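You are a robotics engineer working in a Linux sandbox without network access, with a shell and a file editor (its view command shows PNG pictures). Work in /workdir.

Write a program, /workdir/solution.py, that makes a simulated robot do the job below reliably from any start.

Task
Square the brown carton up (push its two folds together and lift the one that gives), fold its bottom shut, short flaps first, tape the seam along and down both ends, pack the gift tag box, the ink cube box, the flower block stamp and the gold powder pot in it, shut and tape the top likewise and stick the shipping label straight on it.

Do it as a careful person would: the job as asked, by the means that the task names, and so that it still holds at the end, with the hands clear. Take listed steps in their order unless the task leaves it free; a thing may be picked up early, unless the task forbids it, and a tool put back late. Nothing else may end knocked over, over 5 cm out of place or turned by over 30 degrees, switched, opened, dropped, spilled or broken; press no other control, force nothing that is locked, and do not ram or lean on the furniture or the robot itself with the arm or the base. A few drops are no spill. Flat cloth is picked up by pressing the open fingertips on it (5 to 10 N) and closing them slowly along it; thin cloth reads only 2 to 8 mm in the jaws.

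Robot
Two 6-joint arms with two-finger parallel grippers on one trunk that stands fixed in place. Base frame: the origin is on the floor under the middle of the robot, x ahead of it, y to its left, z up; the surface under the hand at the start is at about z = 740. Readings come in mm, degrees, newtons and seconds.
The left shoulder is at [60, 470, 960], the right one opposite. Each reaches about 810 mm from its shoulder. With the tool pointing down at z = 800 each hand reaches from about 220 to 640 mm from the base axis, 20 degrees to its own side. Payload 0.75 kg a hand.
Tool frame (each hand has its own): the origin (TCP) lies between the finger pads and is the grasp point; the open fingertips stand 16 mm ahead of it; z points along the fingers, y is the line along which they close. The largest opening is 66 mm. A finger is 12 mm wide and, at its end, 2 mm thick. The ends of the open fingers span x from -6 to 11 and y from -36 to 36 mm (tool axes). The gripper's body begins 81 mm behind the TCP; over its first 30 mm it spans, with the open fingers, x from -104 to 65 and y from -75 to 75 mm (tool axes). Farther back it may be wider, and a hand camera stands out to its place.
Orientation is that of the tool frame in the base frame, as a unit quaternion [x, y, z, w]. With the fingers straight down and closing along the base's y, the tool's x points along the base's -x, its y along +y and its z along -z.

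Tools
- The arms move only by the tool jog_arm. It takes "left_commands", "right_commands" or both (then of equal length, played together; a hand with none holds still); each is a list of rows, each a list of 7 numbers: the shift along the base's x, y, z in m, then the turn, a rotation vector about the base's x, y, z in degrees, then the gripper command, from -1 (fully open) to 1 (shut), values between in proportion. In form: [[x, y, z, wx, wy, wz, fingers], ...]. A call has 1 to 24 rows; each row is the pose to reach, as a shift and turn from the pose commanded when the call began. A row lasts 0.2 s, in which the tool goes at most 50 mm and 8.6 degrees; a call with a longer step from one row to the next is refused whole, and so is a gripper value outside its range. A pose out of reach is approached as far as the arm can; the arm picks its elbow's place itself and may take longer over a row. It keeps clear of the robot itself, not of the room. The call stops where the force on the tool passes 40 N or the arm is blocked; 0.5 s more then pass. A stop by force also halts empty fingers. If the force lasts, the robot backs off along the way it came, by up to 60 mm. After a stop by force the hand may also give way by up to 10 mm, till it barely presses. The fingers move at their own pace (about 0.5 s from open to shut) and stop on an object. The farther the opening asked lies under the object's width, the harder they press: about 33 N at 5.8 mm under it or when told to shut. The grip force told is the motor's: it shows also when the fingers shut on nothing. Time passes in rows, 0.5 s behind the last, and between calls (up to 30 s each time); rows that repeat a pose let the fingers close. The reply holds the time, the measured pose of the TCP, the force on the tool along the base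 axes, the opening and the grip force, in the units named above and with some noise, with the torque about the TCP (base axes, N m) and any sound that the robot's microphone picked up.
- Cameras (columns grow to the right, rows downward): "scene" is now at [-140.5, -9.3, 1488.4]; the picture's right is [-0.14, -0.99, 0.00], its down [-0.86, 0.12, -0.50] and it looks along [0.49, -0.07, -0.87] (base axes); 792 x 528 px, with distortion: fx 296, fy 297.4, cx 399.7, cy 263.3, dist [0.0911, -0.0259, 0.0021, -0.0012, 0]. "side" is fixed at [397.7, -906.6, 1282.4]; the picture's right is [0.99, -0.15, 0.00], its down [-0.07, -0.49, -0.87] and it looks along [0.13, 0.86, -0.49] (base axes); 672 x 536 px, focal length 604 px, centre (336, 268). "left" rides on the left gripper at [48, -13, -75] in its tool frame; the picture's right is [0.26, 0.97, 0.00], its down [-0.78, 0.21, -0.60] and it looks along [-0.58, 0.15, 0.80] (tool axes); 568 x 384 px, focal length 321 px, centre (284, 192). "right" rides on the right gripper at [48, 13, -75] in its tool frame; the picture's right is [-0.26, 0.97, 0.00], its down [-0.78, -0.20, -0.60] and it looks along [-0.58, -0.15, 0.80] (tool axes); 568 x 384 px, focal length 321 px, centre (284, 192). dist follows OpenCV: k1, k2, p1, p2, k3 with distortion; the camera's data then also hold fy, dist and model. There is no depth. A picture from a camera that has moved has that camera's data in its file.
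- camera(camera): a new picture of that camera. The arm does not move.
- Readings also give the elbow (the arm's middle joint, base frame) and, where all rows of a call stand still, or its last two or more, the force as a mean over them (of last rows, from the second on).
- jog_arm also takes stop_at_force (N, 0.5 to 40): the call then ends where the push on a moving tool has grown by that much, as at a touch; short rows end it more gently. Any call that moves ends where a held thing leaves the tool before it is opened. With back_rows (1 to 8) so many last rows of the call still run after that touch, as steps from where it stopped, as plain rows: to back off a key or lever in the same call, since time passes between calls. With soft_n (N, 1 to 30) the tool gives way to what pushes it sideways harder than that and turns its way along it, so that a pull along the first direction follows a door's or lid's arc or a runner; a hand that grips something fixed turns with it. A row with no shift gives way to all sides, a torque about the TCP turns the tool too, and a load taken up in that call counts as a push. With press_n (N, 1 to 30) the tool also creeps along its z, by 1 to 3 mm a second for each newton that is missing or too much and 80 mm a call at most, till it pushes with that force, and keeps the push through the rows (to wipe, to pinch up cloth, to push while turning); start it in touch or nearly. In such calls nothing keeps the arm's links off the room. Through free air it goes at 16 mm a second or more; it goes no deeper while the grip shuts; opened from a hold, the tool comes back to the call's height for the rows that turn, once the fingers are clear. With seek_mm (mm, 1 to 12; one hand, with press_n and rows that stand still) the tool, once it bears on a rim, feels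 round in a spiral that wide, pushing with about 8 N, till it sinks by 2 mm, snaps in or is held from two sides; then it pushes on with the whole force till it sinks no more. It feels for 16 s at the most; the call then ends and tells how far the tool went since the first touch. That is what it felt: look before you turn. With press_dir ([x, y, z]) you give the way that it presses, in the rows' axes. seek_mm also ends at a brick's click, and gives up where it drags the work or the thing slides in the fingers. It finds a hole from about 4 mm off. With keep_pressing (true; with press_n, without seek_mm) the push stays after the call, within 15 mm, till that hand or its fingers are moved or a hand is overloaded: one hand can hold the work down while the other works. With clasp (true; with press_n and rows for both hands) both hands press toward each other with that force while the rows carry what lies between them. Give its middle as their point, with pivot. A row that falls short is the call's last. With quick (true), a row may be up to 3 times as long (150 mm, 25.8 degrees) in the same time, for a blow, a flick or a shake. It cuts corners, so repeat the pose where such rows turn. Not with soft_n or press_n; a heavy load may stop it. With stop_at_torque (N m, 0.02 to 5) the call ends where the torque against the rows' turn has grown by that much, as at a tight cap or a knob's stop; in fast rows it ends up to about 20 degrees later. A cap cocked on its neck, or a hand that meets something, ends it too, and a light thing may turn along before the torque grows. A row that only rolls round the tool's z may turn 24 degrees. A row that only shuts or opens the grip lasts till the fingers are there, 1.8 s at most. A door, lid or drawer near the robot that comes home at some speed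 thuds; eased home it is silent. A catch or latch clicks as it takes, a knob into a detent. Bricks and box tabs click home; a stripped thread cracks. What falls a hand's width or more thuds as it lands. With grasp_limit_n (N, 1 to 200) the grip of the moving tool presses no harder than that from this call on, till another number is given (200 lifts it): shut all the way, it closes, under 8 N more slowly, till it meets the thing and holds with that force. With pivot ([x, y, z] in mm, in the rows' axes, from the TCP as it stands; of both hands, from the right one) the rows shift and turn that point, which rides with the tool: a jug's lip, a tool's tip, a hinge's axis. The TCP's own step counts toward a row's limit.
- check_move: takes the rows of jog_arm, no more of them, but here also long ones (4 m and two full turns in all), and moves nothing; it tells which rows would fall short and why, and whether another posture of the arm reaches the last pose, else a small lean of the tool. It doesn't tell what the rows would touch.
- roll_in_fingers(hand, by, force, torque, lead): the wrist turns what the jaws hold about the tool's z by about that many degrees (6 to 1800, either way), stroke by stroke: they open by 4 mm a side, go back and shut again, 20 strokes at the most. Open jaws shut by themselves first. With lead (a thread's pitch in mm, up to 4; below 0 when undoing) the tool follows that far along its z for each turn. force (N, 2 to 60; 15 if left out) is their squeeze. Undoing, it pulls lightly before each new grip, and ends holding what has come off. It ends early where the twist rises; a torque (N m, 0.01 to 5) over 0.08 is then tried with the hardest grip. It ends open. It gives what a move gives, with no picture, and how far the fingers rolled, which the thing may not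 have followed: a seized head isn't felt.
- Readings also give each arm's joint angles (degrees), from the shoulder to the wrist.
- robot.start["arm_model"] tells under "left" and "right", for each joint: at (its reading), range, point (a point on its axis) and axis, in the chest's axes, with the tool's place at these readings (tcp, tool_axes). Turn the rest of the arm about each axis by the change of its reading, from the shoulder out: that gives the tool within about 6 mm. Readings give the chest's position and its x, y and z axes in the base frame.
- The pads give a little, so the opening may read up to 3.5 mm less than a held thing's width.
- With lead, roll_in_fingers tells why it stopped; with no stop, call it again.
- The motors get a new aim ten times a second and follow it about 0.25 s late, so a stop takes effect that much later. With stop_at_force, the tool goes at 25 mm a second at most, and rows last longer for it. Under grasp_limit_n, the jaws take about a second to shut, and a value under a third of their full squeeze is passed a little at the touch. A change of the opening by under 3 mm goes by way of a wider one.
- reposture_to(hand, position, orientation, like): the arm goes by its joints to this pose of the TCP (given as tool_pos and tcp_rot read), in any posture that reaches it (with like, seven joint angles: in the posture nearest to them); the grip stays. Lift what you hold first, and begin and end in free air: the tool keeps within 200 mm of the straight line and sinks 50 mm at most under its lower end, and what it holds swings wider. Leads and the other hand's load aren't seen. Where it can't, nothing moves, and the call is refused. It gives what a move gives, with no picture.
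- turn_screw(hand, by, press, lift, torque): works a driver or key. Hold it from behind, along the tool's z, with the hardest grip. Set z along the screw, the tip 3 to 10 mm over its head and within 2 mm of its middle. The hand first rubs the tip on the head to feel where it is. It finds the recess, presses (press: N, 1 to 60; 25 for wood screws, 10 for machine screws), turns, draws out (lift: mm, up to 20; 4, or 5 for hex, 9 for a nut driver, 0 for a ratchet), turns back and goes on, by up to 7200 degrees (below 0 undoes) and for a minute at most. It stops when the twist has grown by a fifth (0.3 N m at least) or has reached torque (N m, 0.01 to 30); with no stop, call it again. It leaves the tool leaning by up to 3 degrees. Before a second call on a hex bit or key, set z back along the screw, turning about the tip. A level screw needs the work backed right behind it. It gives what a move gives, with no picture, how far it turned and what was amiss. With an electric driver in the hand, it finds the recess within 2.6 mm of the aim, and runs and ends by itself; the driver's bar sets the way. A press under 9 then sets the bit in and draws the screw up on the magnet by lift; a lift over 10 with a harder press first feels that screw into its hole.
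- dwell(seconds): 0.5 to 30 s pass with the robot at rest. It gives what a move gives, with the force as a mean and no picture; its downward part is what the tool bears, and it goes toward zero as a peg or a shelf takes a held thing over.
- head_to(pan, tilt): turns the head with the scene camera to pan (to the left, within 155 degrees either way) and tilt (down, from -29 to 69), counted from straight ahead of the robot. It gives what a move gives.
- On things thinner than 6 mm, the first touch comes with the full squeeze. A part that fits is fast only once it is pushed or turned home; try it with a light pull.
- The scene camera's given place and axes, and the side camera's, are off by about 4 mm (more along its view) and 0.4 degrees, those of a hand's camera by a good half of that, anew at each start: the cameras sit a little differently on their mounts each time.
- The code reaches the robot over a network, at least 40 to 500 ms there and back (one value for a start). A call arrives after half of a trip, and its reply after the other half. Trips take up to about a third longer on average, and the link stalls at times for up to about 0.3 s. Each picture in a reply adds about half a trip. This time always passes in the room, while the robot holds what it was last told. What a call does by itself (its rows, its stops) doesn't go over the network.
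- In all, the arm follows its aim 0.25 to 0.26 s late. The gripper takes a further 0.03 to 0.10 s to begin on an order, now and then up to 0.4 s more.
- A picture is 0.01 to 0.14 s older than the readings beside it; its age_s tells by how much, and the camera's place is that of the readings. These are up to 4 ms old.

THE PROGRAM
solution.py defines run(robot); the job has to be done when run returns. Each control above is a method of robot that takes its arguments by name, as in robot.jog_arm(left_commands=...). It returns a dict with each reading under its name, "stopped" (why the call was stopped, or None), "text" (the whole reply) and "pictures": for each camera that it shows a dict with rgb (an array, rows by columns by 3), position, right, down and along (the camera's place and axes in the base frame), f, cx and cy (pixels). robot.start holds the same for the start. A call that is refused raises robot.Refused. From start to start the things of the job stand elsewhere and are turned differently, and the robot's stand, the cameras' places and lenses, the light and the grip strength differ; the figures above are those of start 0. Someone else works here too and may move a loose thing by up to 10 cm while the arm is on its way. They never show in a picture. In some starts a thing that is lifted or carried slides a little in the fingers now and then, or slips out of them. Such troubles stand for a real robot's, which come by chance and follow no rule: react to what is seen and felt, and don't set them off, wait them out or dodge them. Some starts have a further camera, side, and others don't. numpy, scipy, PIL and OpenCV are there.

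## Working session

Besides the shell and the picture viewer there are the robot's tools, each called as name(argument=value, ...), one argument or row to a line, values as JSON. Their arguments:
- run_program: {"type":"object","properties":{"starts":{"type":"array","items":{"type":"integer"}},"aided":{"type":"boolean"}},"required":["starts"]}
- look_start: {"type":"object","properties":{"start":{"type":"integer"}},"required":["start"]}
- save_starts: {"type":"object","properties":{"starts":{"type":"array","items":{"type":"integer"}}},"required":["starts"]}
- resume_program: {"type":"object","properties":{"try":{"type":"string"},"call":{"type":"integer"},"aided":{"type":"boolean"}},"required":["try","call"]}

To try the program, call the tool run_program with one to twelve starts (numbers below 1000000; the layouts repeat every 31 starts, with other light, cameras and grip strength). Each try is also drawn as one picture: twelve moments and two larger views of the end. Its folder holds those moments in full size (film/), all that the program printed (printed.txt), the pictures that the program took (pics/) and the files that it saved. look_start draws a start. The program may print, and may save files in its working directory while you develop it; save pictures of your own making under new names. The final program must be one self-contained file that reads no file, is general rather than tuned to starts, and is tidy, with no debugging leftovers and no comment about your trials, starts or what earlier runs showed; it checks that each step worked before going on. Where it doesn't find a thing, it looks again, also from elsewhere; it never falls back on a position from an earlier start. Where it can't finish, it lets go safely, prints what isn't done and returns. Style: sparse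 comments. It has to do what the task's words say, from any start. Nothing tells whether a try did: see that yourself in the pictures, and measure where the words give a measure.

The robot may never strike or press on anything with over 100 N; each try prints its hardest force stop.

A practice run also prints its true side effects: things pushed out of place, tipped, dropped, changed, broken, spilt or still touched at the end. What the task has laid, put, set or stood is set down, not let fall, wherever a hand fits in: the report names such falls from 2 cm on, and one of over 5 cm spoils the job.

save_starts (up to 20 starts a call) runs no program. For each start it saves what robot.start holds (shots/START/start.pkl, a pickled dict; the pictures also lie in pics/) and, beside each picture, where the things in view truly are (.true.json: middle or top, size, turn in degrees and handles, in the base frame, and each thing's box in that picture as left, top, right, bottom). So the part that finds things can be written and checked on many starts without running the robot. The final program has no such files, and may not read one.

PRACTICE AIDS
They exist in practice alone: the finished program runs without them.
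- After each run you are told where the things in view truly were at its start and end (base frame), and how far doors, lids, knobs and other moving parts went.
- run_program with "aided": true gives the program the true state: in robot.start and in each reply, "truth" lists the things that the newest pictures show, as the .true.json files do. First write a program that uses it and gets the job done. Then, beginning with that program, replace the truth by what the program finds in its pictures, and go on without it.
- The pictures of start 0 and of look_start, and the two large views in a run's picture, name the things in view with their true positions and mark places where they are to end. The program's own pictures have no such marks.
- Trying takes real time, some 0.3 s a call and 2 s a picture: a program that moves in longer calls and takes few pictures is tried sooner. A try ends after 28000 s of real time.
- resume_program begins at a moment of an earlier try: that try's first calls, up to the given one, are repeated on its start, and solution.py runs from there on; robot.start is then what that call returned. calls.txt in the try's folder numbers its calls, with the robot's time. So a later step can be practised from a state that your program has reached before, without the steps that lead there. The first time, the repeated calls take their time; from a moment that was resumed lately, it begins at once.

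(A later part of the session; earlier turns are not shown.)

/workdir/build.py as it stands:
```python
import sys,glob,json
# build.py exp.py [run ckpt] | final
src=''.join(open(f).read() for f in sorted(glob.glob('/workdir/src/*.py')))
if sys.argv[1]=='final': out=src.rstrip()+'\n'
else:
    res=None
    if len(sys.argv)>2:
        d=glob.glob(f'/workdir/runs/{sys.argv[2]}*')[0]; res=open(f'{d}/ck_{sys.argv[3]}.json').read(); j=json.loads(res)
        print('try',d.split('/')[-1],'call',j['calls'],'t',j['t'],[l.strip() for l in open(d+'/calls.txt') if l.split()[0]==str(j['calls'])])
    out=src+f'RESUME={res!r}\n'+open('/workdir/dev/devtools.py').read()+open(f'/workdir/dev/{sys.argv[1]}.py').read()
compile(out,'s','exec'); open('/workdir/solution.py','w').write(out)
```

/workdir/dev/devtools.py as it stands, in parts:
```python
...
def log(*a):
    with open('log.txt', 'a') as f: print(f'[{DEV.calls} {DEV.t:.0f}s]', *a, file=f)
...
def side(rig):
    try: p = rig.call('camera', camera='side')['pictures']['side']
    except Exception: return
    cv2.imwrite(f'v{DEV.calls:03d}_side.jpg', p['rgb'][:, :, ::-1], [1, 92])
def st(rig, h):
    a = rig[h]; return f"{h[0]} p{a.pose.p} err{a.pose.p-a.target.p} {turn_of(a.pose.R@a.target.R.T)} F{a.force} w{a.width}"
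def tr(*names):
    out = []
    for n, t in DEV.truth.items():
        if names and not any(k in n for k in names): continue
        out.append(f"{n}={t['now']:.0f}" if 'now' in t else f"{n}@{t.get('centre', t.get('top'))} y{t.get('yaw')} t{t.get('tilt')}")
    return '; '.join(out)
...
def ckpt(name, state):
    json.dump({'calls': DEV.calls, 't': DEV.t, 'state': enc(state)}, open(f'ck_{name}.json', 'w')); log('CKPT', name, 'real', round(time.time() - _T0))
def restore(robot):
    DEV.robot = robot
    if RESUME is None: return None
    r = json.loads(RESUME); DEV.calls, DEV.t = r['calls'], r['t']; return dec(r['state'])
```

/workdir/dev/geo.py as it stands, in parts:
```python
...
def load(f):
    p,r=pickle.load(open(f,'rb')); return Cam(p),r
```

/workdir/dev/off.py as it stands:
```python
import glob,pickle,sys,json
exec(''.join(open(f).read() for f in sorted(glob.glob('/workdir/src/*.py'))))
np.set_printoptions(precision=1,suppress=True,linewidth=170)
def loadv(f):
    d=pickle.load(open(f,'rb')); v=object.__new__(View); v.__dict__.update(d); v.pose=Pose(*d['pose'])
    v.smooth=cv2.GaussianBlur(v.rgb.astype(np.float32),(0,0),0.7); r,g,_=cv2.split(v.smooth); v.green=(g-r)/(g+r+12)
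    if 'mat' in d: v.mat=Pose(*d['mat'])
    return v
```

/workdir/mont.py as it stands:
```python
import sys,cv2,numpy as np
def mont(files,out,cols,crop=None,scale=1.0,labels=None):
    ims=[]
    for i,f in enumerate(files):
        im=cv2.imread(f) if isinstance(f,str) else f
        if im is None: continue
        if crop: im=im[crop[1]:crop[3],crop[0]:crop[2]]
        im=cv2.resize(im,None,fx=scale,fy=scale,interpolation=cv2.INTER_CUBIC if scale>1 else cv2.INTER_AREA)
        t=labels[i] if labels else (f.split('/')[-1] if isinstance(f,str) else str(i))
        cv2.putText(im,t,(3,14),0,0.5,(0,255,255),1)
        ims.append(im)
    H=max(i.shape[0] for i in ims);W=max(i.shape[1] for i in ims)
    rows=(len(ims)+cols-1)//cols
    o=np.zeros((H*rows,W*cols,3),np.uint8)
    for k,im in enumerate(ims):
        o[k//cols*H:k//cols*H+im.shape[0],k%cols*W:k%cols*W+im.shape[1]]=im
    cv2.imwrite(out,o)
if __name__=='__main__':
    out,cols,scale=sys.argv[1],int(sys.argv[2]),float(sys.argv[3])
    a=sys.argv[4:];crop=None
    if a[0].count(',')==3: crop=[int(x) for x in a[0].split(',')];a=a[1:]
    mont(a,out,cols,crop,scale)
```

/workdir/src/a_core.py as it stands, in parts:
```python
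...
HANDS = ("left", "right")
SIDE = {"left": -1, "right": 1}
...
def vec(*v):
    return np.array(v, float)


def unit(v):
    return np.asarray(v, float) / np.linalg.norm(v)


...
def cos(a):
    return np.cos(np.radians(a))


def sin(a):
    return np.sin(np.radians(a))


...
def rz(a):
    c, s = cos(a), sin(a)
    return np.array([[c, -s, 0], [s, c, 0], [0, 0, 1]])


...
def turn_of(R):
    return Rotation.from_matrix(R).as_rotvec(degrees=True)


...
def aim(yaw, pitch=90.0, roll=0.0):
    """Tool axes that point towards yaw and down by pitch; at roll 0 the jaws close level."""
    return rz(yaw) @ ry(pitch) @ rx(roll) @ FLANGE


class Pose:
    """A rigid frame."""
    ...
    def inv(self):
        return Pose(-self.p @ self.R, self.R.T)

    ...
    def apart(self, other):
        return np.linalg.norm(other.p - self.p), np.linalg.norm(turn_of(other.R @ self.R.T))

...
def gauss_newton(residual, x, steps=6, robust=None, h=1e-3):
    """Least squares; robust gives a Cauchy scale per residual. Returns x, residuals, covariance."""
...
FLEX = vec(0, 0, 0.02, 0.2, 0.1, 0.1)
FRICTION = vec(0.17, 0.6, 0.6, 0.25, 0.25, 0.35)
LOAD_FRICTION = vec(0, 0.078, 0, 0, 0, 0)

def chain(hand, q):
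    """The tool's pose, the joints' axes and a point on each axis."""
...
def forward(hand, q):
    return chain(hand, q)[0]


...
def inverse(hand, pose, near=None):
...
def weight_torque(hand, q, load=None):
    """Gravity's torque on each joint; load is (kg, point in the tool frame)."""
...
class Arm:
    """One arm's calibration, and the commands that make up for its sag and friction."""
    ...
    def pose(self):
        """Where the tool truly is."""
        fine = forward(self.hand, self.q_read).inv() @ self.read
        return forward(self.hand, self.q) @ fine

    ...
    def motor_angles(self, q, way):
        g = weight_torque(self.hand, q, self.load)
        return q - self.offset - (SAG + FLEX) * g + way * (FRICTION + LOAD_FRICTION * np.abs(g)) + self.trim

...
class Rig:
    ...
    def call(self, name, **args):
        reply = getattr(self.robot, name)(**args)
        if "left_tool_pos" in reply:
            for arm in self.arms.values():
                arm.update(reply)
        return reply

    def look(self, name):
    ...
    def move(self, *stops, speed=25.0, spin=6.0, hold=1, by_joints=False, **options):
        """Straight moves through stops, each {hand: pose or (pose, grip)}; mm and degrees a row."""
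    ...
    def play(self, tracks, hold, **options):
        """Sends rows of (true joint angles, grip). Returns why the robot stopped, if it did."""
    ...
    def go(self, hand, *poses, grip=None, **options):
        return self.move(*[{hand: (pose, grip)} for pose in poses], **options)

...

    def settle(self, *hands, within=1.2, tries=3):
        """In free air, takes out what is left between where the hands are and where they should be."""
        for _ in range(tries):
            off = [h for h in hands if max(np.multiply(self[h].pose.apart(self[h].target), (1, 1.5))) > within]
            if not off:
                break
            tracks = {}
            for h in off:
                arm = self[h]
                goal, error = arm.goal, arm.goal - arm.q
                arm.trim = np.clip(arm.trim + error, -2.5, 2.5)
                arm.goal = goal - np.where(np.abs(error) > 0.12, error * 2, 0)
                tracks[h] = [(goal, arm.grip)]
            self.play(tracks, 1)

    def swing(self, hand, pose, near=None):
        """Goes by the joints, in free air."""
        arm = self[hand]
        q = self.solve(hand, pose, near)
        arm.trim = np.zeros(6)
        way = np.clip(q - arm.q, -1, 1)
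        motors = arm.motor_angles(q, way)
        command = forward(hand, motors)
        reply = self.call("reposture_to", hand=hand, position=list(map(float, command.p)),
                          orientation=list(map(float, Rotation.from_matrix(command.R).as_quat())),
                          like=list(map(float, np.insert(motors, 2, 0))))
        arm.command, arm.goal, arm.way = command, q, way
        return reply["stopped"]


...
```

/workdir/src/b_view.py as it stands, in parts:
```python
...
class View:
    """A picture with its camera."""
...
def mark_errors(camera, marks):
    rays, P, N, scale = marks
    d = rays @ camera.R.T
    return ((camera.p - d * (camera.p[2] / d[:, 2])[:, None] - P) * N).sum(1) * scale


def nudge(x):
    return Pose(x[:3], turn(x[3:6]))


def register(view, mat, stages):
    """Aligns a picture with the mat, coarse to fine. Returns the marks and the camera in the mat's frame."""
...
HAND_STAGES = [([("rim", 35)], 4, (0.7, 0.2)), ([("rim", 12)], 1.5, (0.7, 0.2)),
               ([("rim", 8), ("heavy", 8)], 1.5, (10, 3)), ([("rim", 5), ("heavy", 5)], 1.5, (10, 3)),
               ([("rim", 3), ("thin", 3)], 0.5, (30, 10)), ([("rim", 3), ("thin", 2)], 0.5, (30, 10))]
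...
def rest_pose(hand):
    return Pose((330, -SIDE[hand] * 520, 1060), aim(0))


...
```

```bash
cd /workdir; cat > dev/fit4.py <<'E'
exec(open('/workdir/dev/off.py').read())
np.set_printoptions(precision=2,suppress=True,linewidth=200)
import os
data={}
for run,C in(('005_start0',(500,-35,740)),('005_start22',(450,15,740))):
    mat=Pose(C,np.eye(3)); S=[]
    for h in HANDS:
        for i in range(18):
            p,r=pickle.load(open(f'runs/{run}/{h}{i:02d}.pkl','rb')); v=View(p); arm=Arm(h,r)
            on=arm.read.inv()@v.pose; f=register(v,mat,HAND_STAGES)
            if f is None: continue
            marks,cam=f; _,_,cov=gauss_newton(lambda x: mark_errors(cam@nudge(x),marks)/0.5,np.zeros(6),1)
            W=np.linalg.cholesky(np.linalg.inv(cov+np.diag(np.r_[[.3]*3,[.08]*3]**2))).T
            S.append((h,arm.q_read,forward(h,arm.q_read).inv()@v.pose,cam,W,weight_torque(h,arm.q_read)))
    data[run]=(mat,S)
pickle.dump({k:((m.p,m.R),[(h,q,(a.p,a.R),(c.p,c.R),W,g) for h,q,a,c,W,g in S]) for k,(m,S) in data.items()},open('dev/cal2.pkl','wb'))
for run,(mat,S) in data.items():
  print(run,len(S))
  for name,sp in [('base',dict()),('matfixed',dict(m=1e-3)),('matz',dict(z=5)),('flex',dict(f=.3)),('geom',dict(g=2)),('lash',dict(l=.3)),('all',dict(z=5,f=.3,g=2))]:
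    P=np.r_[[sp.get('m',10)]*2,sp.get('m',1.5),sp.get('z',1e-3),np.tile(np.r_[[1.5]*6,[2]*3,[.25]*3,[sp.get('g',1e-3)]*5],2),[sp.get('f',1e-3)]*6,[sp.get('l',1e-3)]*6]
    def res(x):
        x=x*P; M=Pose(mat.p+vec(x[0],x[1],x[3]),rz(x[2])); out=[]
        for h,q,on,cam,W,g in S:
            a=x[4+17*(h=='right'):][:17]; qq=q+a[:6]+(FLEX+x[38:44])*g+x[44:50]*np.tanh(g/.05)
            T,ax,pt=chain(h,qq); T=T+(a[12:15]+unit(pt[2]-pt[0])*a[15]+unit(pt[3]-pt[2])*a[16])
            m=(M@cam).inv()@T@on@nudge(a[6:12]); out.append(W@np.r_[m.p,np.degrees(cv2.Rodrigues(m.R)[0].ravel())])
        return np.r_[np.ravel(out),x/P]
    x,e,cov=gauss_newton(res,np.zeros(len(P)),4,np.r_[np.full(6*len(S),3.),np.full(len(P),1e3)]); n=np.linalg.norm(e[:6*len(S)].reshape(-1,6),axis=1); x=x*P
    print(f'{name:8}',np.median(n).round(2),(n>6).sum(),'mat',x[:4],'L',x[4:13],'R',x[21:30]); 
    if name in('flex','geom','all','lash'): print('          ',x[16:21],x[33:38],x[38:])
E
python3 dev/fit4.py
cat > dev/e4.py <<'E'
def run(robot):
    S=restore(robot); rig=S['rig']; out=[]
    rig.move({h:Pose((450,-SIDE[h]*200,900),aim(SIDE[h]*35,65)) for h in HANDS},speed=45)
    q0={h:rig[h].motor_angles(rig[h].goal,0) for h in HANDS}
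    seq=list(np.arange(0,3,.3))+list(np.arange(3,-3,-.3))+[-3,-3,-3]+list(np.arange(-3,1,.3))+[1,1,0,1,-1,1,-2,2,-2]
    for d in seq:
        a={}
        for h in HANDS:
            c=forward(h,q0[h]+d*vec(.5,1,-1,.6,.6,.6)); o=rig[h].command; a[h+'_commands']=[[*map(float,(c.p-o.p)/1000),*map(float,turn_of(c.R@o.R.T)),-1.0]]*(1 if h else 0); rig[h].command=c
            if np.linalg.norm(c.p-o.p)>45: a[h+'_commands'].insert(0,[x/2 for x in a[h+'_commands'][0][:6]]+[-1.0])
            else: a[h+'_commands']*=2
        r=rig.call('jog_arm',**a); out.append((d,r['t'],{h:(inverse(h,rig[h].read,rig[h].q_read)-q0[h],rig[h].q_read-q0[h],rig[h].force) for h in HANDS}))
    pickle.dump(out,open('h.pkl','wb'))
E
python3 build.py e4 006 cal
```

```text
005_start0 36
base     2.48 0 mat [ 3.54  1.29  0.31 -0.  ] L [ 0.31 -0.28  0.25 -0.97 -1.12  2.12  2.18 -0.34  2.04] R [ 0.9   0.14 -0.22 -1.33 -1.93 -0.06  0.62 -3.37 -3.16]
matfixed 4.03 3 mat [ 0. -0.  0.  0.] L [ 0.59 -0.47  0.54 -0.95 -1.18  2.07  2.34 -0.13  1.89] R [ 1.05 -0.59  0.73 -1.33 -2.1   0.39  0.19 -3.57 -2.39]
matz     2.37 0 mat [ 3.82  1.2   0.3  -1.15] L [ 0.3  -0.18  0.21 -0.97 -1.17  2.1   2.12 -0.54  2.46] R [ 0.87  0.2  -0.21 -1.33 -1.99 -0.08  0.63 -3.65 -2.68]
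flex     2.4 0 mat [ 3.69  1.33  0.33 -0.  ] L [ 0.3  -0.16  0.28 -0.96 -1.12  2.13  2.13 -0.23  1.77] R [ 0.88  0.27 -0.21 -1.32 -1.92 -0.1   0.63 -3.29 -3.38]
           [ 0. -0.  0.  0.  0.] [-0.  0.  0.  0. -0.] [ 0.   -0.01 -0.02  0.02 -0.2  -0.11  0.    0.    0.    0.    0.   -0.  ]
geom     2.28 0 mat [ 4.32  1.26  0.29 -0.  ] L [ 0.23 -0.27  0.26 -0.97 -1.11  2.03  2.23 -0.25  1.92] R [ 0.8   0.21 -0.2  -1.33 -2.   -0.14  0.61 -3.83 -2.43]
           [ 0.04 -0.34  0.3  -0.07  0.57] [-0.21  0.29  1.68  0.17  0.37] [ 0. -0. -0.  0. -0. -0.  0. -0.  0.  0. -0. -0.]
lash     2.5 0 mat [ 3.45  1.31  0.32 -0.  ] L [ 0.32 -0.29  0.27 -0.96 -1.13  2.13  2.17 -0.34  2.02] R [ 0.9   0.15 -0.22 -1.33 -1.94 -0.06  0.62 -3.37 -3.19]
           [ 0. -0.  0.  0.  0.] [-0.  0.  0.  0. -0.] [ 0.   -0.   -0.    0.   -0.    0.    0.   -0.01  0.    0.01 -0.02 -0.03]
all      2.15 0 mat [ 4.36  1.22  0.3  -0.43] L [ 0.23  0.23 -0.21 -0.96 -1.14  2.04  2.18 -0.15  1.69] R [ 0.78  0.68 -0.65 -1.32 -2.02 -0.17  0.61 -3.68 -2.71]
           [ 0.03 -0.43 -0.57  0.69 -0.38] [-0.21  0.38  0.64  0.83 -0.56] [ 0.   -0.04  0.09  0.04 -0.25 -0.11  0.    0.   -0.   -0.    0.   -0.  ]
005_start22 34
base     3.21 3 mat [-1.55 -2.31 -0.25  0.  ] L [-0.77  0.13 -0.31  2.54  0.31  1.84 -0.19 -0.24 -3.69] R [-1.82 -0.39  0.55  3.12  1.   -2.19 -1.26 -0.77 -3.71]
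matfixed 4.11 6 mat [-0. -0. -0.  0.] L [-1.04  0.01 -0.14  2.55  0.28  1.79 -0.03 -0.36 -3.64] R [-1.75  0.21 -0.34  3.11  1.25 -2.33 -1.07 -0.46 -4.11]
matz     3.33 4 mat [-1.87 -2.29 -0.25  1.57] L [-0.75  0.02 -0.31  2.55  0.39  1.87 -0.17  0.11 -4.22] R [-1.78 -0.49  0.54  3.11  1.09 -2.14 -1.27 -0.47 -4.29]
flex     3.19 2 mat [-2.24 -1.95 -0.2   0.  ] L [-0.75 -0.4  -0.19  2.52  0.23  1.87 -0.06 -0.53 -3.33] R [-1.75 -0.74  0.44  3.12  0.98 -2.17 -1.23 -0.93 -3.49]
           [-0.  0. -0. -0. -0.] [ 0. -0. -0. -0. -0.] [ 0.    0.03  0.05 -0.39  0.03 -0.13  0.   -0.    0.    0.   -0.   -0.  ]
geom     2.35 1 mat [-3.57 -1.07 -0.19  0.  ] L [-0.56  0.03 -0.26  2.54  0.29  2.11 -0.23 -0.33 -3.55] R [-1.37 -0.2   0.15  3.07  1.12 -1.8  -1.1  -0.63 -3.7 ]
           [-0.05  2.2  -0.97  0.3  -1.29] [ 0.2  -2.15 -1.54  0.62 -1.34] [ 0.  0.  0. -0. -0. -0.  0. -0. -0. -0.  0. -0.]
lash     3.19 3 mat [-1.45 -2.25 -0.24  0.  ] L [-0.78  0.15 -0.31  2.53  0.29  1.82 -0.16 -0.2  -3.91] R [-1.82 -0.33  0.51  3.13  0.99 -2.19 -1.28 -0.68 -3.96]
           [-0.  0. -0. -0. -0.] [ 0. -0. -0. -0. -0.] [ 0.    0.    0.   -0.    0.   -0.    0.   -0.01  0.01 -0.08 -0.01 -0.04]
all      2.32 1 mat [-3.39 -1.14 -0.18  1.63] L [-0.56 -0.01 -0.47  2.53  0.3   2.09 -0.23 -0.16 -3.87] R [-1.39 -0.23 -0.08  3.07  1.15 -1.82 -1.09 -0.42 -4.08]
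           [-0.06  2.18  0.16  0.38 -0.98] [ 0.19 -2.13 -0.42  0.61 -1.1 ] [ 0.    0.    0.06 -0.37 -0.13 -0.13  0.   -0.   -0.   -0.    0.   -0.  ]
try 006_start22 call 32 t 48.5 ['32 48.7 s camera']
```

resume_program(
  try="006_start22",
  call=32,
)

```text
start 22: the program ran to its end; ended at 111 s after 57 calls; force stops 0; side effects: none; picture: runs/007_start22/film.png
truly, at the start (base frame, mm): brown carton middle [440.0, 125.0, 742.0], turned -90.0 degrees; gift tag box middle [387.0, 454.0, 763.0], turned 160.0 degrees; brown carton inside top [400.0, 125.0, 818.0], turned -90.0 degrees; ink cube box middle [411.0, 519.0, 761.0], turned 160.0 degrees; flower block stamp middle [362.0, 384.0, 761.0], turned 160.0 degrees; gold powder pot middle [337.0, 317.0, 768.0], turned 160.0 degrees; shipping label middle [464.0, -395.0, 815.0], turned -90.0 degrees; brown carton back bottom flap middle [356.0, -25.0, 751.0], turned to 0.0 degrees (shut 90.0, open 0.0); brown carton right bottom flap middle [360.0, -55.0, 744.0], turned to -0.0 degrees (shut 90.0, open 0.0); brown carton front bottom flap middle [356.0, 125.0, 742.0], turned to 0.0 degrees (shut 90.0, open 0.0); brown carton back wall middle [440.0, -25.0, 751.0], turned to 178.0 degrees (shut 90.0, open 0.0); brown carton left bottom flap middle [360.0, 155.0, 748.0], turned to 0.0 degrees (shut 90.0, open 0.0); brown carton right wall middle [440.0, -55.0, 744.0], turned to 2.0 degrees (shut 90.0, open 0.0); order board middle [374.0, 418.0, 744.0], turned 160.0 degrees; brown carton left wall middle [440.0, 155.0, 748.0], turned to 2.0 degrees (shut 90.0, open 0.0); brown carton back top flap middle [524.0, -25.0, 751.0], turned to 0.0 degrees (shut 90.0, open 0.0)
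truly, at the end (base frame, mm): brown carton middle [440.0, 125.0, 742.0], turned -90.0 degrees; gift tag box middle [387.0, 454.0, 763.0], turned 160.0 degrees; brown carton inside top [400.0, 125.0, 818.0], turned -90.0 degrees; ink cube box middle [411.0, 519.0, 761.0], turned 160.0 degrees; flower block stamp middle [362.0, 384.0, 761.0], turned 160.0 degrees; gold powder pot middle [337.0, 317.0, 768.0], turned 160.0 degrees; shipping label middle [464.0, -395.0, 815.0], turned -90.0 degrees; teal tape gun middle [450.0, -240.0, 769.0], turned 0.0 degrees; brown carton left wall middle [440.0, 155.0, 748.0], turned to 2.0 degrees (shut 90.0, open 0.0); brown carton left top flap middle [520.0, 155.0, 748.0], turned to 0.0 degrees (shut 90.0, open 0.0); brown carton left bottom flap middle [360.0, 155.0, 748.0], turned to 0.0 degrees (shut 90.0, open 0.0); brown carton front top flap middle [524.0, 125.0, 742.0], turned to 0.0 degrees (shut 90.0, open 0.0); brown carton front bottom flap middle [356.0, 125.0, 742.0], turned to 0.0 degrees (shut 90.0, open 0.0); brown carton right wall middle [440.0, -55.0, 744.0], turned to 2.0 degrees (shut 90.0, open 0.0); brown carton right top flap middle [520.0, -55.0, 744.0], turned to -0.0 degrees (shut 90.0, open 0.0); label feeder middle [490.0, -395.0, 777.0], turned -90.0 degrees
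truly, parts that move: brown carton back bottom flap turns from 90 (shut) to 0 (open) degrees: 0 at the start, 0 to 0 on the way, 0 at the end; brown carton right bottom flap turns from 90 (shut) to 0 (open) degrees: -0 at the start, -0 to -0 on the way, -0 at the end; brown carton front bottom flap turns from 90 (shut) to 0 (open) degrees: 0 at the start, 0 to 0 on the way, 0 at the end; brown carton back wall turns from 90 (shut) to 0 (open) degrees: 178 at the start, 178 to 178 on the way, 178 at the end; brown carton left bottom flap turns from 90 (shut) to 0 (open) degrees: 0 at the start, 0 to 0 on the way, 0 at the end; brown carton right wall turns from 90 (shut) to 0 (open) degrees: 2 at the start, 2 to 2 on the way, 2 at the end; brown carton left wall turns from 90 (shut) to 0 (open) degrees: 2 at the start, 2 to 2 on the way, 2 at the end; brown carton back top flap turns from 90 (shut) to 0 (open) degrees: 0 at the start, 0 to 0 on the way, 0 at the end
```

```bash
cd /workdir; D=$(ls -d runs/* | tail -1); echo $D; head -3 $D/calls.txt;  tail -1 $D/calls.txt; python3 - <<E
import pickle,numpy as np
np.set_printoptions(precision=2,suppress=True,linewidth=200)
for i,(d,t,o) in enumerate(pickle.load(open('$D/h.pkl','rb'))):
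    if i>6: print(f'{d:5.1f}',o['right'][0]/[.5,1,-1,.6,.6,.6]-d,(o['left'][0]/[.5,1,-1,.6,.6,.6]-d)[1:3])
E
```

```text
runs/007_start22
1 3.6 s jog_arm
2 4.9 s head_to
3 5.0 s camera
89 110.5 s jog_arm
  2.1 [-0.11  0.21 -0.84 -0.21  0.02 -0.23] [ 0.32 -0.46]
  2.4 [ 0.08  0.07 -1.   -0.72 -0.53  0.21] [ 0.26 -0.62]
  2.7 [-0.2   0.09 -0.95  0.05 -0.61 -0.58] [ 0.37 -0.58]
  3.0 [-0.05  0.14 -0.74 -0.18  0.25  0.05] [ 0.32 -0.31]
  2.7 [ 0.46  0.48 -0.33 -0.24  0.73  0.58] [ 0.61 -0.07]
  2.4 [ 0.69  0.78 -0.01 -1.24  0.4   1.3 ] [0.96 0.29]
  2.1 [ 0.56  1.1   0.24 -0.75  0.54  1.31] [1.19 0.21]
  1.8 [ 0.32  1.32  0.28 -0.12  0.59  0.13] [1.51 0.06]
  1.5 [ 0.07  1.67  0.02  0.37  0.11 -0.32] [1.82 0.33]
  1.2 [ 0.11  2.01 -0.03  0.09 -0.06 -0.44] [2.09 0.03]
  0.9 [ 0.18  2.19  0.05  0.46  0.06 -0.19] [2.36 0.18]
  0.6 [0.2  2.5  0.29 0.41 0.54 0.12] [ 2.33 -0.19]
  0.3 [ 0.42  2.45  0.15 -0.51  0.57  0.61] [ 2.42 -0.03]
  0.0 [ 0.56  2.33  0.03 -0.58  0.18  1.07] [ 2.36 -0.12]
 -0.3 [ 0.28  2.28 -0.03 -0.21  0.46  0.77] [ 2.36 -0.11]
 -0.6 [ 0.08  2.27  0.11  0.63  0.61 -0.79] [2.42 0.12]
 -0.9 [ 0.08  2.37  0.17  0.07  0.48 -0.73] [2.52 0.41]
 -1.2 [ 0.47  2.49  0.48 -0.11  0.98 -0.02] [ 2.39 -0.02]
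 -1.5 [ 0.06  2.32  0.2   0.7   0.59 -0.53] [ 2.36 -0.07]
 -1.8 [ 0.02  2.34  0.35  0.78  0.81 -0.54] [2.37 0.13]
 -2.1 [ 0.31  2.42  0.3  -0.31  0.78  0.32] [2.3  0.24]
 -2.4 [0.15 2.41 0.01 0.3  0.13 0.18] [2.35 0.27]
 -2.7 [ 0.04  2.39  0.21  0.79  0.42 -0.19] [2.27 0.02]
 -3.0 [ 0.41  2.35  0.29 -0.33  0.78  0.76] [2.35 0.14]
 -3.0 [ 0.4   2.33  0.25 -0.32  0.76  0.75] [2.32 0.09]
 -3.0 [ 0.39  2.29  0.19 -0.32  0.72  0.73] [2.28 0.05]
 -3.0 [ 0.34  2.26  0.17 -0.28  0.73  0.67] [2.24 0.02]
 -2.7 [ 0.    1.96 -0.16 -0.76  0.21  0.67] [ 1.89 -0.38]
 -2.4 [-0.23  1.61 -0.42 -0.24  0.07  0.43] [ 1.61 -0.55]
 -2.1 [-0.22  1.37 -0.63 -0.66 -0.21  0.23] [ 1.29 -0.79]
 -1.8 [-0.56  1.   -0.65  1.07 -0.08 -1.17] [ 0.97 -0.85]
 -1.5 [-0.62  0.7  -0.94  0.48 -0.53 -1.05] [ 0.65 -0.97]
 -1.2 [-0.63  0.41 -0.91  0.6  -0.63 -1.49] [ 0.37 -1.  ]
 -0.9 [-0.18  0.11 -0.77 -0.85  0.12  0.67] [ 0.09 -0.8 ]
 -0.6 [-0.45 -0.04 -1.03  0.16 -0.23 -0.1 ] [ 0.11 -0.69]
 -0.3 [ 0.01  0.01 -0.99 -0.71 -0.48  0.7 ] [ 0.08 -0.79]
 -0.0 [ 0.06  0.02 -0.99 -1.02 -0.44  0.69] [ 0.11 -0.85]
  0.3 [-0.21  0.31 -0.53 -0.27  0.36  0.14] [ 0.34 -0.54]
  0.6 [-0.38  0.17 -0.81  0.34  0.02 -0.26] [ 0.26 -0.72]
  0.9 [-0.14  0.21 -0.72  0.22  0.1  -0.25] [ 0.16 -0.86]
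  1.0 [-0.2   0.1  -0.83 -0.03 -0.17 -0.2 ] [ 0.17 -0.99]
  1.0 [-0.18  0.12 -0.75 -0.03 -0.08 -0.2 ] [ 0.19 -0.95]
  0.0 [0.5  1.14 0.3  0.24 1.01 0.  ] [ 1.19 -0.14]
  1.0 [-0.04  0.16 -0.75 -0.64 -0.25  0.54] [ 0.2  -0.87]
 -1.0 [ 0.06  2.1   0.29  1.02  1.04 -0.74] [ 2.19 -0.17]
  1.0 [-0.55  0.12 -1.2  -0.02 -1.01 -0.3 ] [ 0.21 -1.09]
 -2.0 [ 0.52  2.4   0.09 -0.6   0.34  1.26] [ 2.23 -0.08]
  2.0 [-0.65  0.13 -0.95  0.15 -0.51 -1.34] [-0.18 -1.24]
 -2.0 [-0.17  2.44  0.38  0.95  1.12 -0.46] [2.12 0.16]
```

```bash
cd /workdir; python3 - <<'E'
s=open('src/a_core.py').read()
s=s.replace("FRICTION = vec(0.17, 0.6, 0.6, 0.25, 0.25, 0.35)","FRICTION = vec(0.13, 0.52, 0.5, 0.2, 0.22, 0.3)").replace("LOAD_FRICTION = vec(0, 0.078, 0, 0, 0, 0)","LOAD_FRICTION = vec(0, 0.076, 0, 0, 0, 0)")
a=s.index("    def settle("); b=s.index("    def swing(")
s=s[:a]+'''    def settle(self, *hands, within=2.0, tries=2):
        """In free air, takes out what is left between where the hands are and where they should be."""
        for _ in range(tries):
            off = [h for h in hands if self[h].pose.apart(self[h].target)[0] > within]
            if not off:
                break
            for h in off:
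                arm = self[h]
                error = arm.goal - arm.q
                back = (error * arm.way < 0) & (np.abs(error) > 0.15)
                arm.trim = np.clip(arm.trim + 0.7 * error, -2.5, 2.5)
                arm.way = np.where(back, 0.7 * np.sign(error), arm.way)
            self.play({h: [(self[h].goal, self[h].grip)] for h in off}, 1)

'''+s[b:]
open('src/a_core.py','w').write(s)
E
cat > dev/e5.py <<'E'
def tip(p,R): return Pose(vec(*p)-R@vec(2.5,0,16),R)
def shot(rig,*k):
    side(rig); log(tr(*k) if k else tr('wall','brown')); log('    ',st(rig,'left')); log('    ',st(rig,'right'))
def run(robot):
    S=restore(robot); rig=S['rig']
    X=437; yl=230; yr=-134
    RL=aim(-90,75); RR=aim(90,75)
    rig.move({'left':tip((X,yl+16,800),RL),'right':tip((X,yr-16,800),RR)},speed=45); rig.settle(*HANDS)
    rig.move({'left':tip((X,yl+16,743),RL),'right':tip((X,yr-16,743),RR)},speed=15); shot(rig)
    rig.move({'left':tip((X,yl+4,743),RL),'right':tip((X,yr+6,743),RR)},speed=5); shot(rig)
    ckpt('push',S)
    hy=yl-210
    def arc(a,push,pitch): return tip((X,hy-(150)*cos(a)-12+push,743+150*sin(a)-4),aim(90,pitch))
    rig.go('right',arc(6,18,75),arc(14,18,72),speed=6); shot(rig)
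    rig.move({'right':arc(25,14,65),'left':tip((X,yl+4,743),aim(-90,60))},{'right':arc(45,10,55),'left':tip((X,yl+4,743),aim(-90,45))},speed=12); shot(rig)
    ckpt('half',S)
    rig.go('right',arc(60,8,45),arc(75,8,40),speed=12); shot(rig)
    rig.go('right',tip((X,-120,900),aim(90,45))); shot(rig)
    rig.call('dwell',seconds=10); shot(rig)
E
python3 build.py e5 006 cal
```

```text
try 006_start22 call 32 t 48.5 ['32 48.7 s camera']
```

resume_program(
  try="006_start22",
  call=32,
  aided=true,
)

```text
start 22: the program ran to its end; ended at 77 s after 15 calls; force stops 0; side effects: none; picture: runs/008_start22/film.png
truly, at the start (base frame, mm): brown carton middle [440.0, 125.0, 742.0], turned -90.0 degrees; gift tag box middle [387.0, 454.0, 763.0], turned 160.0 degrees; brown carton inside top [400.0, 125.0, 818.0], turned -90.0 degrees; ink cube box middle [411.0, 519.0, 761.0], turned 160.0 degrees; flower block stamp middle [362.0, 384.0, 761.0], turned 160.0 degrees; gold powder pot middle [337.0, 317.0, 768.0], turned 160.0 degrees; shipping label middle [464.0, -395.0, 815.0], turned -90.0 degrees; brown carton back bottom flap middle [356.0, -25.0, 751.0], turned to 0.0 degrees (shut 90.0, open 0.0); brown carton right bottom flap middle [360.0, -55.0, 744.0], turned to -0.0 degrees (shut 90.0, open 0.0); brown carton front bottom flap middle [356.0, 125.0, 742.0], turned to 0.0 degrees (shut 90.0, open 0.0); brown carton back wall middle [440.0, -25.0, 751.0], turned to 178.0 degrees (shut 90.0, open 0.0); brown carton left bottom flap middle [360.0, 155.0, 748.0], turned to 0.0 degrees (shut 90.0, open 0.0); brown carton right wall middle [440.0, -55.0, 744.0], turned to 2.0 degrees (shut 90.0, open 0.0); order board middle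 [374.0, 418.0, 744.0], turned 160.0 degrees; brown carton left wall middle [440.0, 155.0, 748.0], turned to 2.0 degrees (shut 90.0, open 0.0); brown carton back top flap middle [524.0, -25.0, 751.0], turned to 0.0 degrees (shut 90.0, open 0.0)
truly, at the end (base frame, mm): brown carton middle [441.0, 125.0, 742.0], turned -90.0 degrees; gift tag box middle [387.0, 454.0, 763.0], turned 160.0 degrees; brown carton inside top [402.0, 125.0, 819.0], turned -90.0 degrees; ink cube box middle [411.0, 519.0, 761.0], turned 160.0 degrees; flower block stamp middle [362.0, 384.0, 761.0], turned 160.0 degrees; gold powder pot middle [337.0, 317.0, 768.0], turned 160.0 degrees; shipping label middle [464.0, -395.0, 815.0], turned -90.0 degrees; brown carton left wall middle [441.0, 156.0, 760.0], turned to 10.8 degrees (shut 90.0, open 0.0); brown carton left bottom flap middle [361.0, 156.0, 760.0], turned to 0.0 degrees (shut 90.0, open 0.0); brown carton left top flap middle [521.0, 156.0, 760.0], turned to 0.0 degrees (shut 90.0, open 0.0); brown carton front bottom flap middle [358.0, 125.0, 742.0], turned to -0.0 degrees (shut 90.0, open 0.0); brown carton front top flap middle [525.0, 125.0, 742.0], turned to 0.3 degrees (shut 90.0, open 0.0); brown carton right wall middle [441.0, -55.0, 756.0], turned to 10.8 degrees (shut 90.0, open 0.0); brown carton back wall middle [441.0, -23.0, 774.0], turned to 169.2 degrees (shut 90.0, open 0.0); order board middle [374.0, 418.0, 744.0], turned 160.0 degrees; teal tape gun middle [450.0, -240.0, 769.0], turned 0.0 degrees
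truly, parts that move: brown carton back bottom flap turns from 90 (shut) to 0 (open) degrees: 0 at the start, 0 to 0 on the way, 0 at the end; brown carton right bottom flap turns from 90 (shut) to 0 (open) degrees: -0 at the start, -0 to -0 on the way, 0 at the end; brown carton front bottom flap turns from 90 (shut) to 0 (open) degrees: 0 at the start, 0 to 0 on the way, -0 at the end; brown carton back wall turns from 90 (shut) to 0 (open) degrees: 178 at the start, 145.8 to 178 on the way, 169.2 at the end; brown carton left bottom flap turns from 90 (shut) to 0 (open) degrees: 0 at the start, 0 to 0 on the way, 0 at the end; brown carton right wall turns from 90 (shut) to 0 (open) degrees: 2 at the start, 2 to 34.2 on the way, 10.8 at the end; brown carton left wall turns from 90 (shut) to 0 (open) degrees: 2 at the start, 2 to 34.2 on the way, 10.8 at the end; brown carton back top flap turns from 90 (shut) to 0 (open) degrees: 0 at the start, 0 to 0 on the way, 0 at the end
```

```bash
cd /workdir; cat > last.sh <<'E'
#!/bin/bash
# last.sh [cols scale crop] : log and side montage of newest run
D=$(ls -d /workdir/runs/* | tail -1); echo $D $(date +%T); cut -c1-${W:-260} $D/log.txt; tail -12 $D/printed.txt 2>/dev/null
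F=$(ls $D/v*_${CAM:-side}.jpg 2>/dev/null); [ -n "$F" ] && python3 /workdir/mont.py /workdir/v/a.png ${1:-4} ${2:-0.8} $3 $F
E
chmod +x last.sh; ./last.sh 4 0.9 80,60,560,460
```

```text
/workdir/runs/008_start22 16:28:07
[35 55s] brown carton@[440.0, 125.0, 742.0] y-90.0 t0; right wall=2; left wall=2; back wall=178
[35 55s]      l p[434.6 247.9 758.7] err[-2.4  0.2 -0.4] [ 0.2  0.  -0.2] F[ 0.8 -0.7  3.8] w66.0
[35 55s]      r p[ 437.  -150.3  762.2] err[-0.   1.4  3.1] [ 0.2 -0.7  0.5] F[-5.1 -3.3  5. ] w66.0
[37 57s] brown carton@[440.0, 129.0, 742.0] y-89.0 t0; left wall=2; right wall=2; back wall=178
[37 57s]      l p[438.4 238.3 758.3] err[ 1.4  2.6 -0.8] [ 0.2 -0.1  0.3] F[-7.6  7.1  4.2] w66.0
[37 57s]      r p[ 439.5 -134.2  758.7] err[ 2.5 -4.5 -0.4] [-0.4 -0.1  0.1] F[ -9.1 -11.2   3.4] w66.0
[37 57s] CKPT push real 13
[39 59s] brown carton@[441.0, 131.0, 750.0] y-89.0 t5; left wall=2; right wall=2; back wall=178
[39 59s]      l p[439.6 240.2 758.6] err[ 2.6  4.5 -0.5] [ 0.3 -0.1  0.3] F[-5.5  8.8  5.8] w66.0
[39 59s]      r p[ 440.9 -131.   787.3] err[ 3.9 -8.9 -4. ] [-0.9  0.1  0. ] F[ 8.6  0.7 -5.3] w66.0
[41 62s] brown carton@[445.0, 145.0, 775.0] y-89.0 t16; left wall=2; right wall=2; back wall=178
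[41 62s]      l p[443.1 255.9 758.4] err[ 6.1 12.4  2.4] [ 0.4 -0.6  1.1] F[ 0.4 13.7 11.6] w66.0
[41 62s]      r p[ 446.2 -111.5  856.5] err[  9.2 -16.3  -3.1] [-1.6 -0.7  0.3] F[  4.8 -10.   -0.1] w66.0
[41 62s] CKPT half real 23
[43 64s] brown carton@[441.0, 137.0, 780.0] y-89.0 t21; right wall=34; left wall=34; back wall=146
[43 64s]      l p[438.7 247.4 758.4] err[1.7 3.8 2.3] [-0.2 -0.2  0.4] F[0.3 3.8 8.2] w66.0
[43 64s]      r p[438.4 -33.7 896.2] err[ 1.4 -0.2  0.2] [-0.1 -0.5  0.1] F[-4.8 -4.8  1.5] w66.0
[45 66s] brown carton@[441.0, 125.0, 742.0] y-90.0 t0; left wall=11; right wall=11; back wall=169
[45 66s]      l p[438.7 247.3 758.4] err[1.7 3.7 2.3] [-0.3 -0.1  0.4] F[-1.3  3.6  8.8] w66.0
[45 66s]      r p[ 437.  -131.3  911.7] err[ 0.  -1.7 -1.3] [ 0.  -0.2  0.1] F[10.   6.2 -2.7] w66.0
[47 77s] brown carton@[441.0, 125.0, 742.0] y-90.0 t0; left wall=11; right wall=11; back wall=169
[47 77s]      l p[438.8 247.4 758.4] err[1.8 3.9 2.3] [-0.4 -0.1  0.4] F[0.8 2.5 8.7] w66.0
[47 77s]      r p[ 435.8 -132.4  912.9] err[-1.2 -2.9 -0.2] [ 0.1 -0.   0.2] F[ 4.4  3.2 -3.1] w66.0
```

View /workdir/v/a.png

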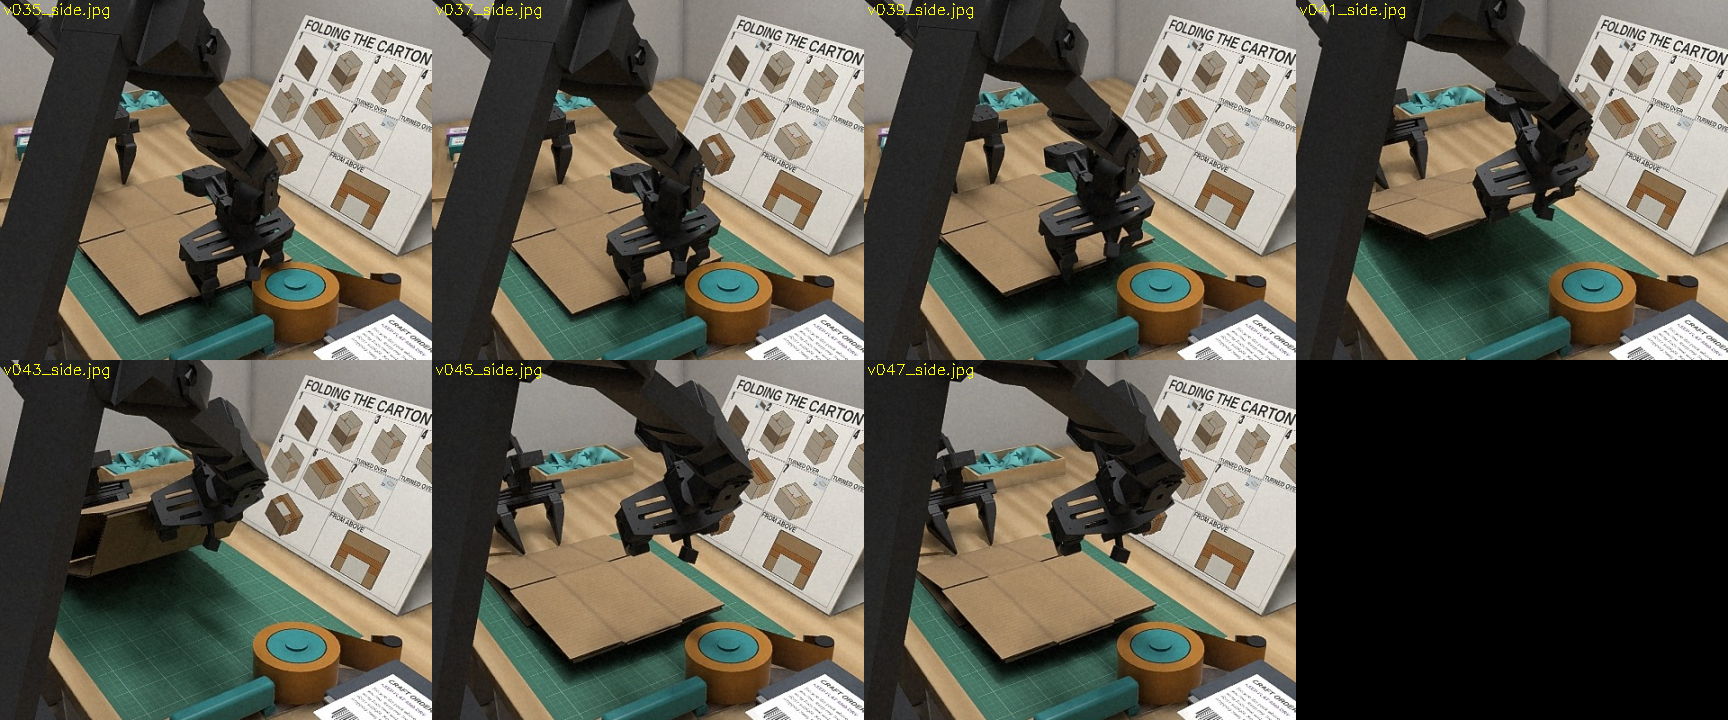

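```bash
cd /workdir; cat > dev/e6.py <<'E'
def tip(p,R): return Pose(vec(*p)-R@vec(2.5,0,16),R)
def shot(rig,*k):
    side(rig); log(tr(*k) if k else tr('left wall','brown'),'|',st(rig,'left')[20:],'|',st(rig,'right')[20:])
def run(robot):
    S=restore(robot); rig=S['rig']
    X=437; yl=234; hy=yl-212
    def arc(a,push,pitch):
        R=aim(90,pitch); c=vec(X,hy-152*cos(a)+push,745+150*sin(a))
        return Pose(c-R@vec(-8,0,6),R)
    rig.go('right',arc(14,16,75),speed=6); shot(rig)
    rig.go('right',arc(16,30,75),speed=5); shot(rig)
    rig.go('right',arc(20,42,72),speed=5); shot(rig)
    rig.move({'right':arc(50,4,60),'left':tip((X,yl,743),aim(-90,55))},speed=12); shot(rig)
    rig.move({'right':arc(70,0,50),'left':tip((X,yl,743),aim(-90,42))},speed=12); shot(rig)
    rig.go('right',arc(88,0,45),speed=12); shot(rig)
    ckpt('sq',S)
    rig.go('right',arc(70,0,50),arc(50,-5,55),arc(35,-30,55),speed=12); shot(rig)
    rig.move({h:rig[h].target+vec(0,-SIDE[h]*50,80) for h in HANDS},{h:rest_pose(h) for h in HANDS},speed=45); shot(rig,'wall','flap'); rig.look('scene'); log(tr())
    ckpt('free',S)
E
python3 build.py e6 008 push
```

```text
try 008_start22 call 37 t 56.7 ['37 56.8 s camera']
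```

resume_program(
  try="008_start22",
  call=37,
  aided=true,
)

```text
start 22: the program ran to its end; ended at 78 s after 17 calls; force stops 0; side effects: none; picture: runs/009_start22/film.png
truly, at the start (base frame, mm): brown carton middle [440.0, 125.0, 742.0], turned -90.0 degrees; gift tag box middle [387.0, 454.0, 763.0], turned 160.0 degrees; brown carton inside top [400.0, 125.0, 818.0], turned -90.0 degrees; ink cube box middle [411.0, 519.0, 761.0], turned 160.0 degrees; flower block stamp middle [362.0, 384.0, 761.0], turned 160.0 degrees; gold powder pot middle [337.0, 317.0, 768.0], turned 160.0 degrees; shipping label middle [464.0, -395.0, 815.0], turned -90.0 degrees; brown carton back bottom flap middle [356.0, -25.0, 751.0], turned to 0.0 degrees (shut 90.0, open 0.0); brown carton right bottom flap middle [360.0, -55.0, 744.0], turned to -0.0 degrees (shut 90.0, open 0.0); brown carton front bottom flap middle [356.0, 125.0, 742.0], turned to 0.0 degrees (shut 90.0, open 0.0); brown carton back wall middle [440.0, -25.0, 751.0], turned to 178.0 degrees (shut 90.0, open 0.0); brown carton left bottom flap middle [360.0, 155.0, 748.0], turned to 0.0 degrees (shut 90.0, open 0.0); brown carton right wall middle [440.0, -55.0, 744.0], turned to 2.0 degrees (shut 90.0, open 0.0); order board middle [374.0, 418.0, 744.0], turned 160.0 degrees; brown carton left wall middle [440.0, 155.0, 748.0], turned to 2.0 degrees (shut 90.0, open 0.0); brown carton back top flap middle [524.0, -25.0, 751.0], turned to 0.0 degrees (shut 90.0, open 0.0)
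truly, at the end (base frame, mm): brown carton middle [442.0, 131.0, 742.0], turned -89.0 degrees; gift tag box middle [387.0, 454.0, 763.0], turned 160.0 degrees; brown carton inside top [403.0, 130.0, 818.0], turned -89.0 degrees; ink cube box middle [411.0, 519.0, 761.0], turned 160.0 degrees; flower block stamp middle [362.0, 384.0, 761.0], turned 160.0 degrees; gold powder pot middle [337.0, 317.0, 768.0], turned 160.0 degrees; shipping label middle [464.0, -395.0, 815.0], turned -90.0 degrees; order board middle [374.0, 418.0, 744.0], turned 160.0 degrees; label feeder middle [490.0, -395.0, 777.0], turned -90.0 degrees; teal tape gun middle [450.0, -240.0, 769.0], turned 0.0 degrees; purple napkin middle [670.0, -535.0, 766.0], its own corners [[572.0, -467.0, 747.0], [628.0, -554.0, 793.0], [742.0, -592.0, 769.0], [725.0, -467.0, 754.0]], 29% lying open
truly, parts that move: brown carton back bottom flap turns from 90 (shut) to 0 (open) degrees: 0 at the start, 0 to 0 on the way, 0 at the end; brown carton right bottom flap turns from 90 (shut) to 0 (open) degrees: -0 at the start, -0 to -0 on the way, 0 at the end; brown carton front bottom flap turns from 90 (shut) to 0 (open) degrees: 0 at the start, 0 to 0.1 on the way, 0.1 at the end; brown carton back wall turns from 90 (shut) to 0 (open) degrees: 178 at the start, 110.5 to 178 on the way, 158.9 at the end; brown carton left bottom flap turns from 90 (shut) to 0 (open) degrees: 0 at the start, 0 to 0 on the way, 0 at the end; brown carton right wall turns from 90 (shut) to 0 (open) degrees: 2 at the start, 2 to 69.5 on the way, 21.1 at the end; brown carton left wall turns from 90 (shut) to 0 (open) degrees: 2 at the start, 2 to 69.5 on the way, 21.1 at the end; brown carton back top flap turns from 90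 (shut) to 0 (open) degrees: 0 at the start, 0 to 0 on the way, 0 at the end
```

```bash
cd /workdir; ./last.sh 4 0.9 80,60,560,460
```

```text
/workdir/runs/009_start22 16:31:40
[39 59s] brown carton@[442.0, 132.0, 748.0] y-89.0 t3; left wall=2 | 6] err[ 2.9  5.1 -0.5] [ 0.3 -0.1  0.5] F[-5.4  9.5  5.5] w66.0 | 79.5] err[  5.2 -11.4  -5.5] [-0.9  0.3  0.1] F[ -1.3 -10.   -5.3] w66.0
[41 61s] brown carton@[445.0, 137.0, 749.0] y-89.0 t4; left wall=2 | 4] err[ 5.2  9.8 -0.7] [ 0.5 -0.1  0.8] F[-5.7 12.7  8. ] w66.0 | 83.1] err[ 10.3 -21.3  -6.9] [-2.1 -0.   0.4] F[-10.5 -25.    2. ] w66.0
[43 62s] brown carton@[447.0, 139.0, 742.0] y-89.0 t0; left wall=13 | 9] err[ 6.3 12.3 -1.2] [0.8 0.  1.2] F[-5.5 16.3 13.6] w66.0 | 88.1] err[ 14.2 -32.  -11.5] [-3.3 -0.2  0.8] F[  0.6 -24.2  -1. ] w66.0
[45 65s] brown carton@[442.0, 131.0, 744.0] y-89.0 t1; left wall=50 | 1] err[2.4 4.  1.6] [ 0.1 -0.4  0.5] F[1.9 4.  7.4] w66.0 | 6] err[ 4.8 -4.9  2.5] [-0.1 -0.6 -0.1] F[ 9.6  3.2 -0.7] w66.0
[47 67s] brown carton@[442.0, 132.0, 746.0] y-89.0 t1; left wall=70 |  ] err[2.6 3.8 2.4] [-0.  -0.3  0.5] F[0.  4.2 8.9] w66.0 | 5] err[ 2.8 -3.1  0.1] [-0.1 -0.3  0.1] F[-7.6 -9.1  2.5] w66.0
[49 69s] brown carton@[441.0, 140.0, 792.0] y-89.0 t25; left wall=40 |  ] err[2.7 3.9 2.4] [-0.2 -0.3  0.5] F[0.1 3.5 8.5] w66.0 |  ] err[ 1.  -1.5 -0.5] [-0.2 -0.  -0.2] F[-7.6 -8.9  2. ] w66.0
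[49 69s] CKPT sq real 35
[51 73s] brown carton@[442.0, 131.0, 742.0] y-89.0 t0; left wall=21 |  ] err[2.5 3.8 2.4] [-0.3 -0.2  0.5] F[0.1 3.6 9. ] w66.0 | 30.6] err[-0.1 -0.3 -0.7] [ 0.1 -0.   0.1] F[ 9.9  5.7 -4.6] w66.0
[53 78s]  | 60.8] err[2.2 1.2 0.8] [0.2 0.  0.2] F[-5.7 -0.6 -4. ] w66.0 | 59.6] err[ 1.  -0.4 -0.4] [-0.1  0.1  0. ] F[-6.8  1.  -6. ] w66.0
[54 78s] brown carton@[442.0, 131.0, 742.0] y-89.0 t0; gift tag box@[387.0, 454.0, 763.0] y160.0 t0; inside@[403.0, 130.0, 818.0] y-89.0 tNone; ink cube box@[411.0, 519.0, 761.0] y160.0 t0; flower block stamp@[362.0, 384.0, 761.0] y160.0 t0; gold powder pot@[3
[54 78s] CKPT free real 49
```

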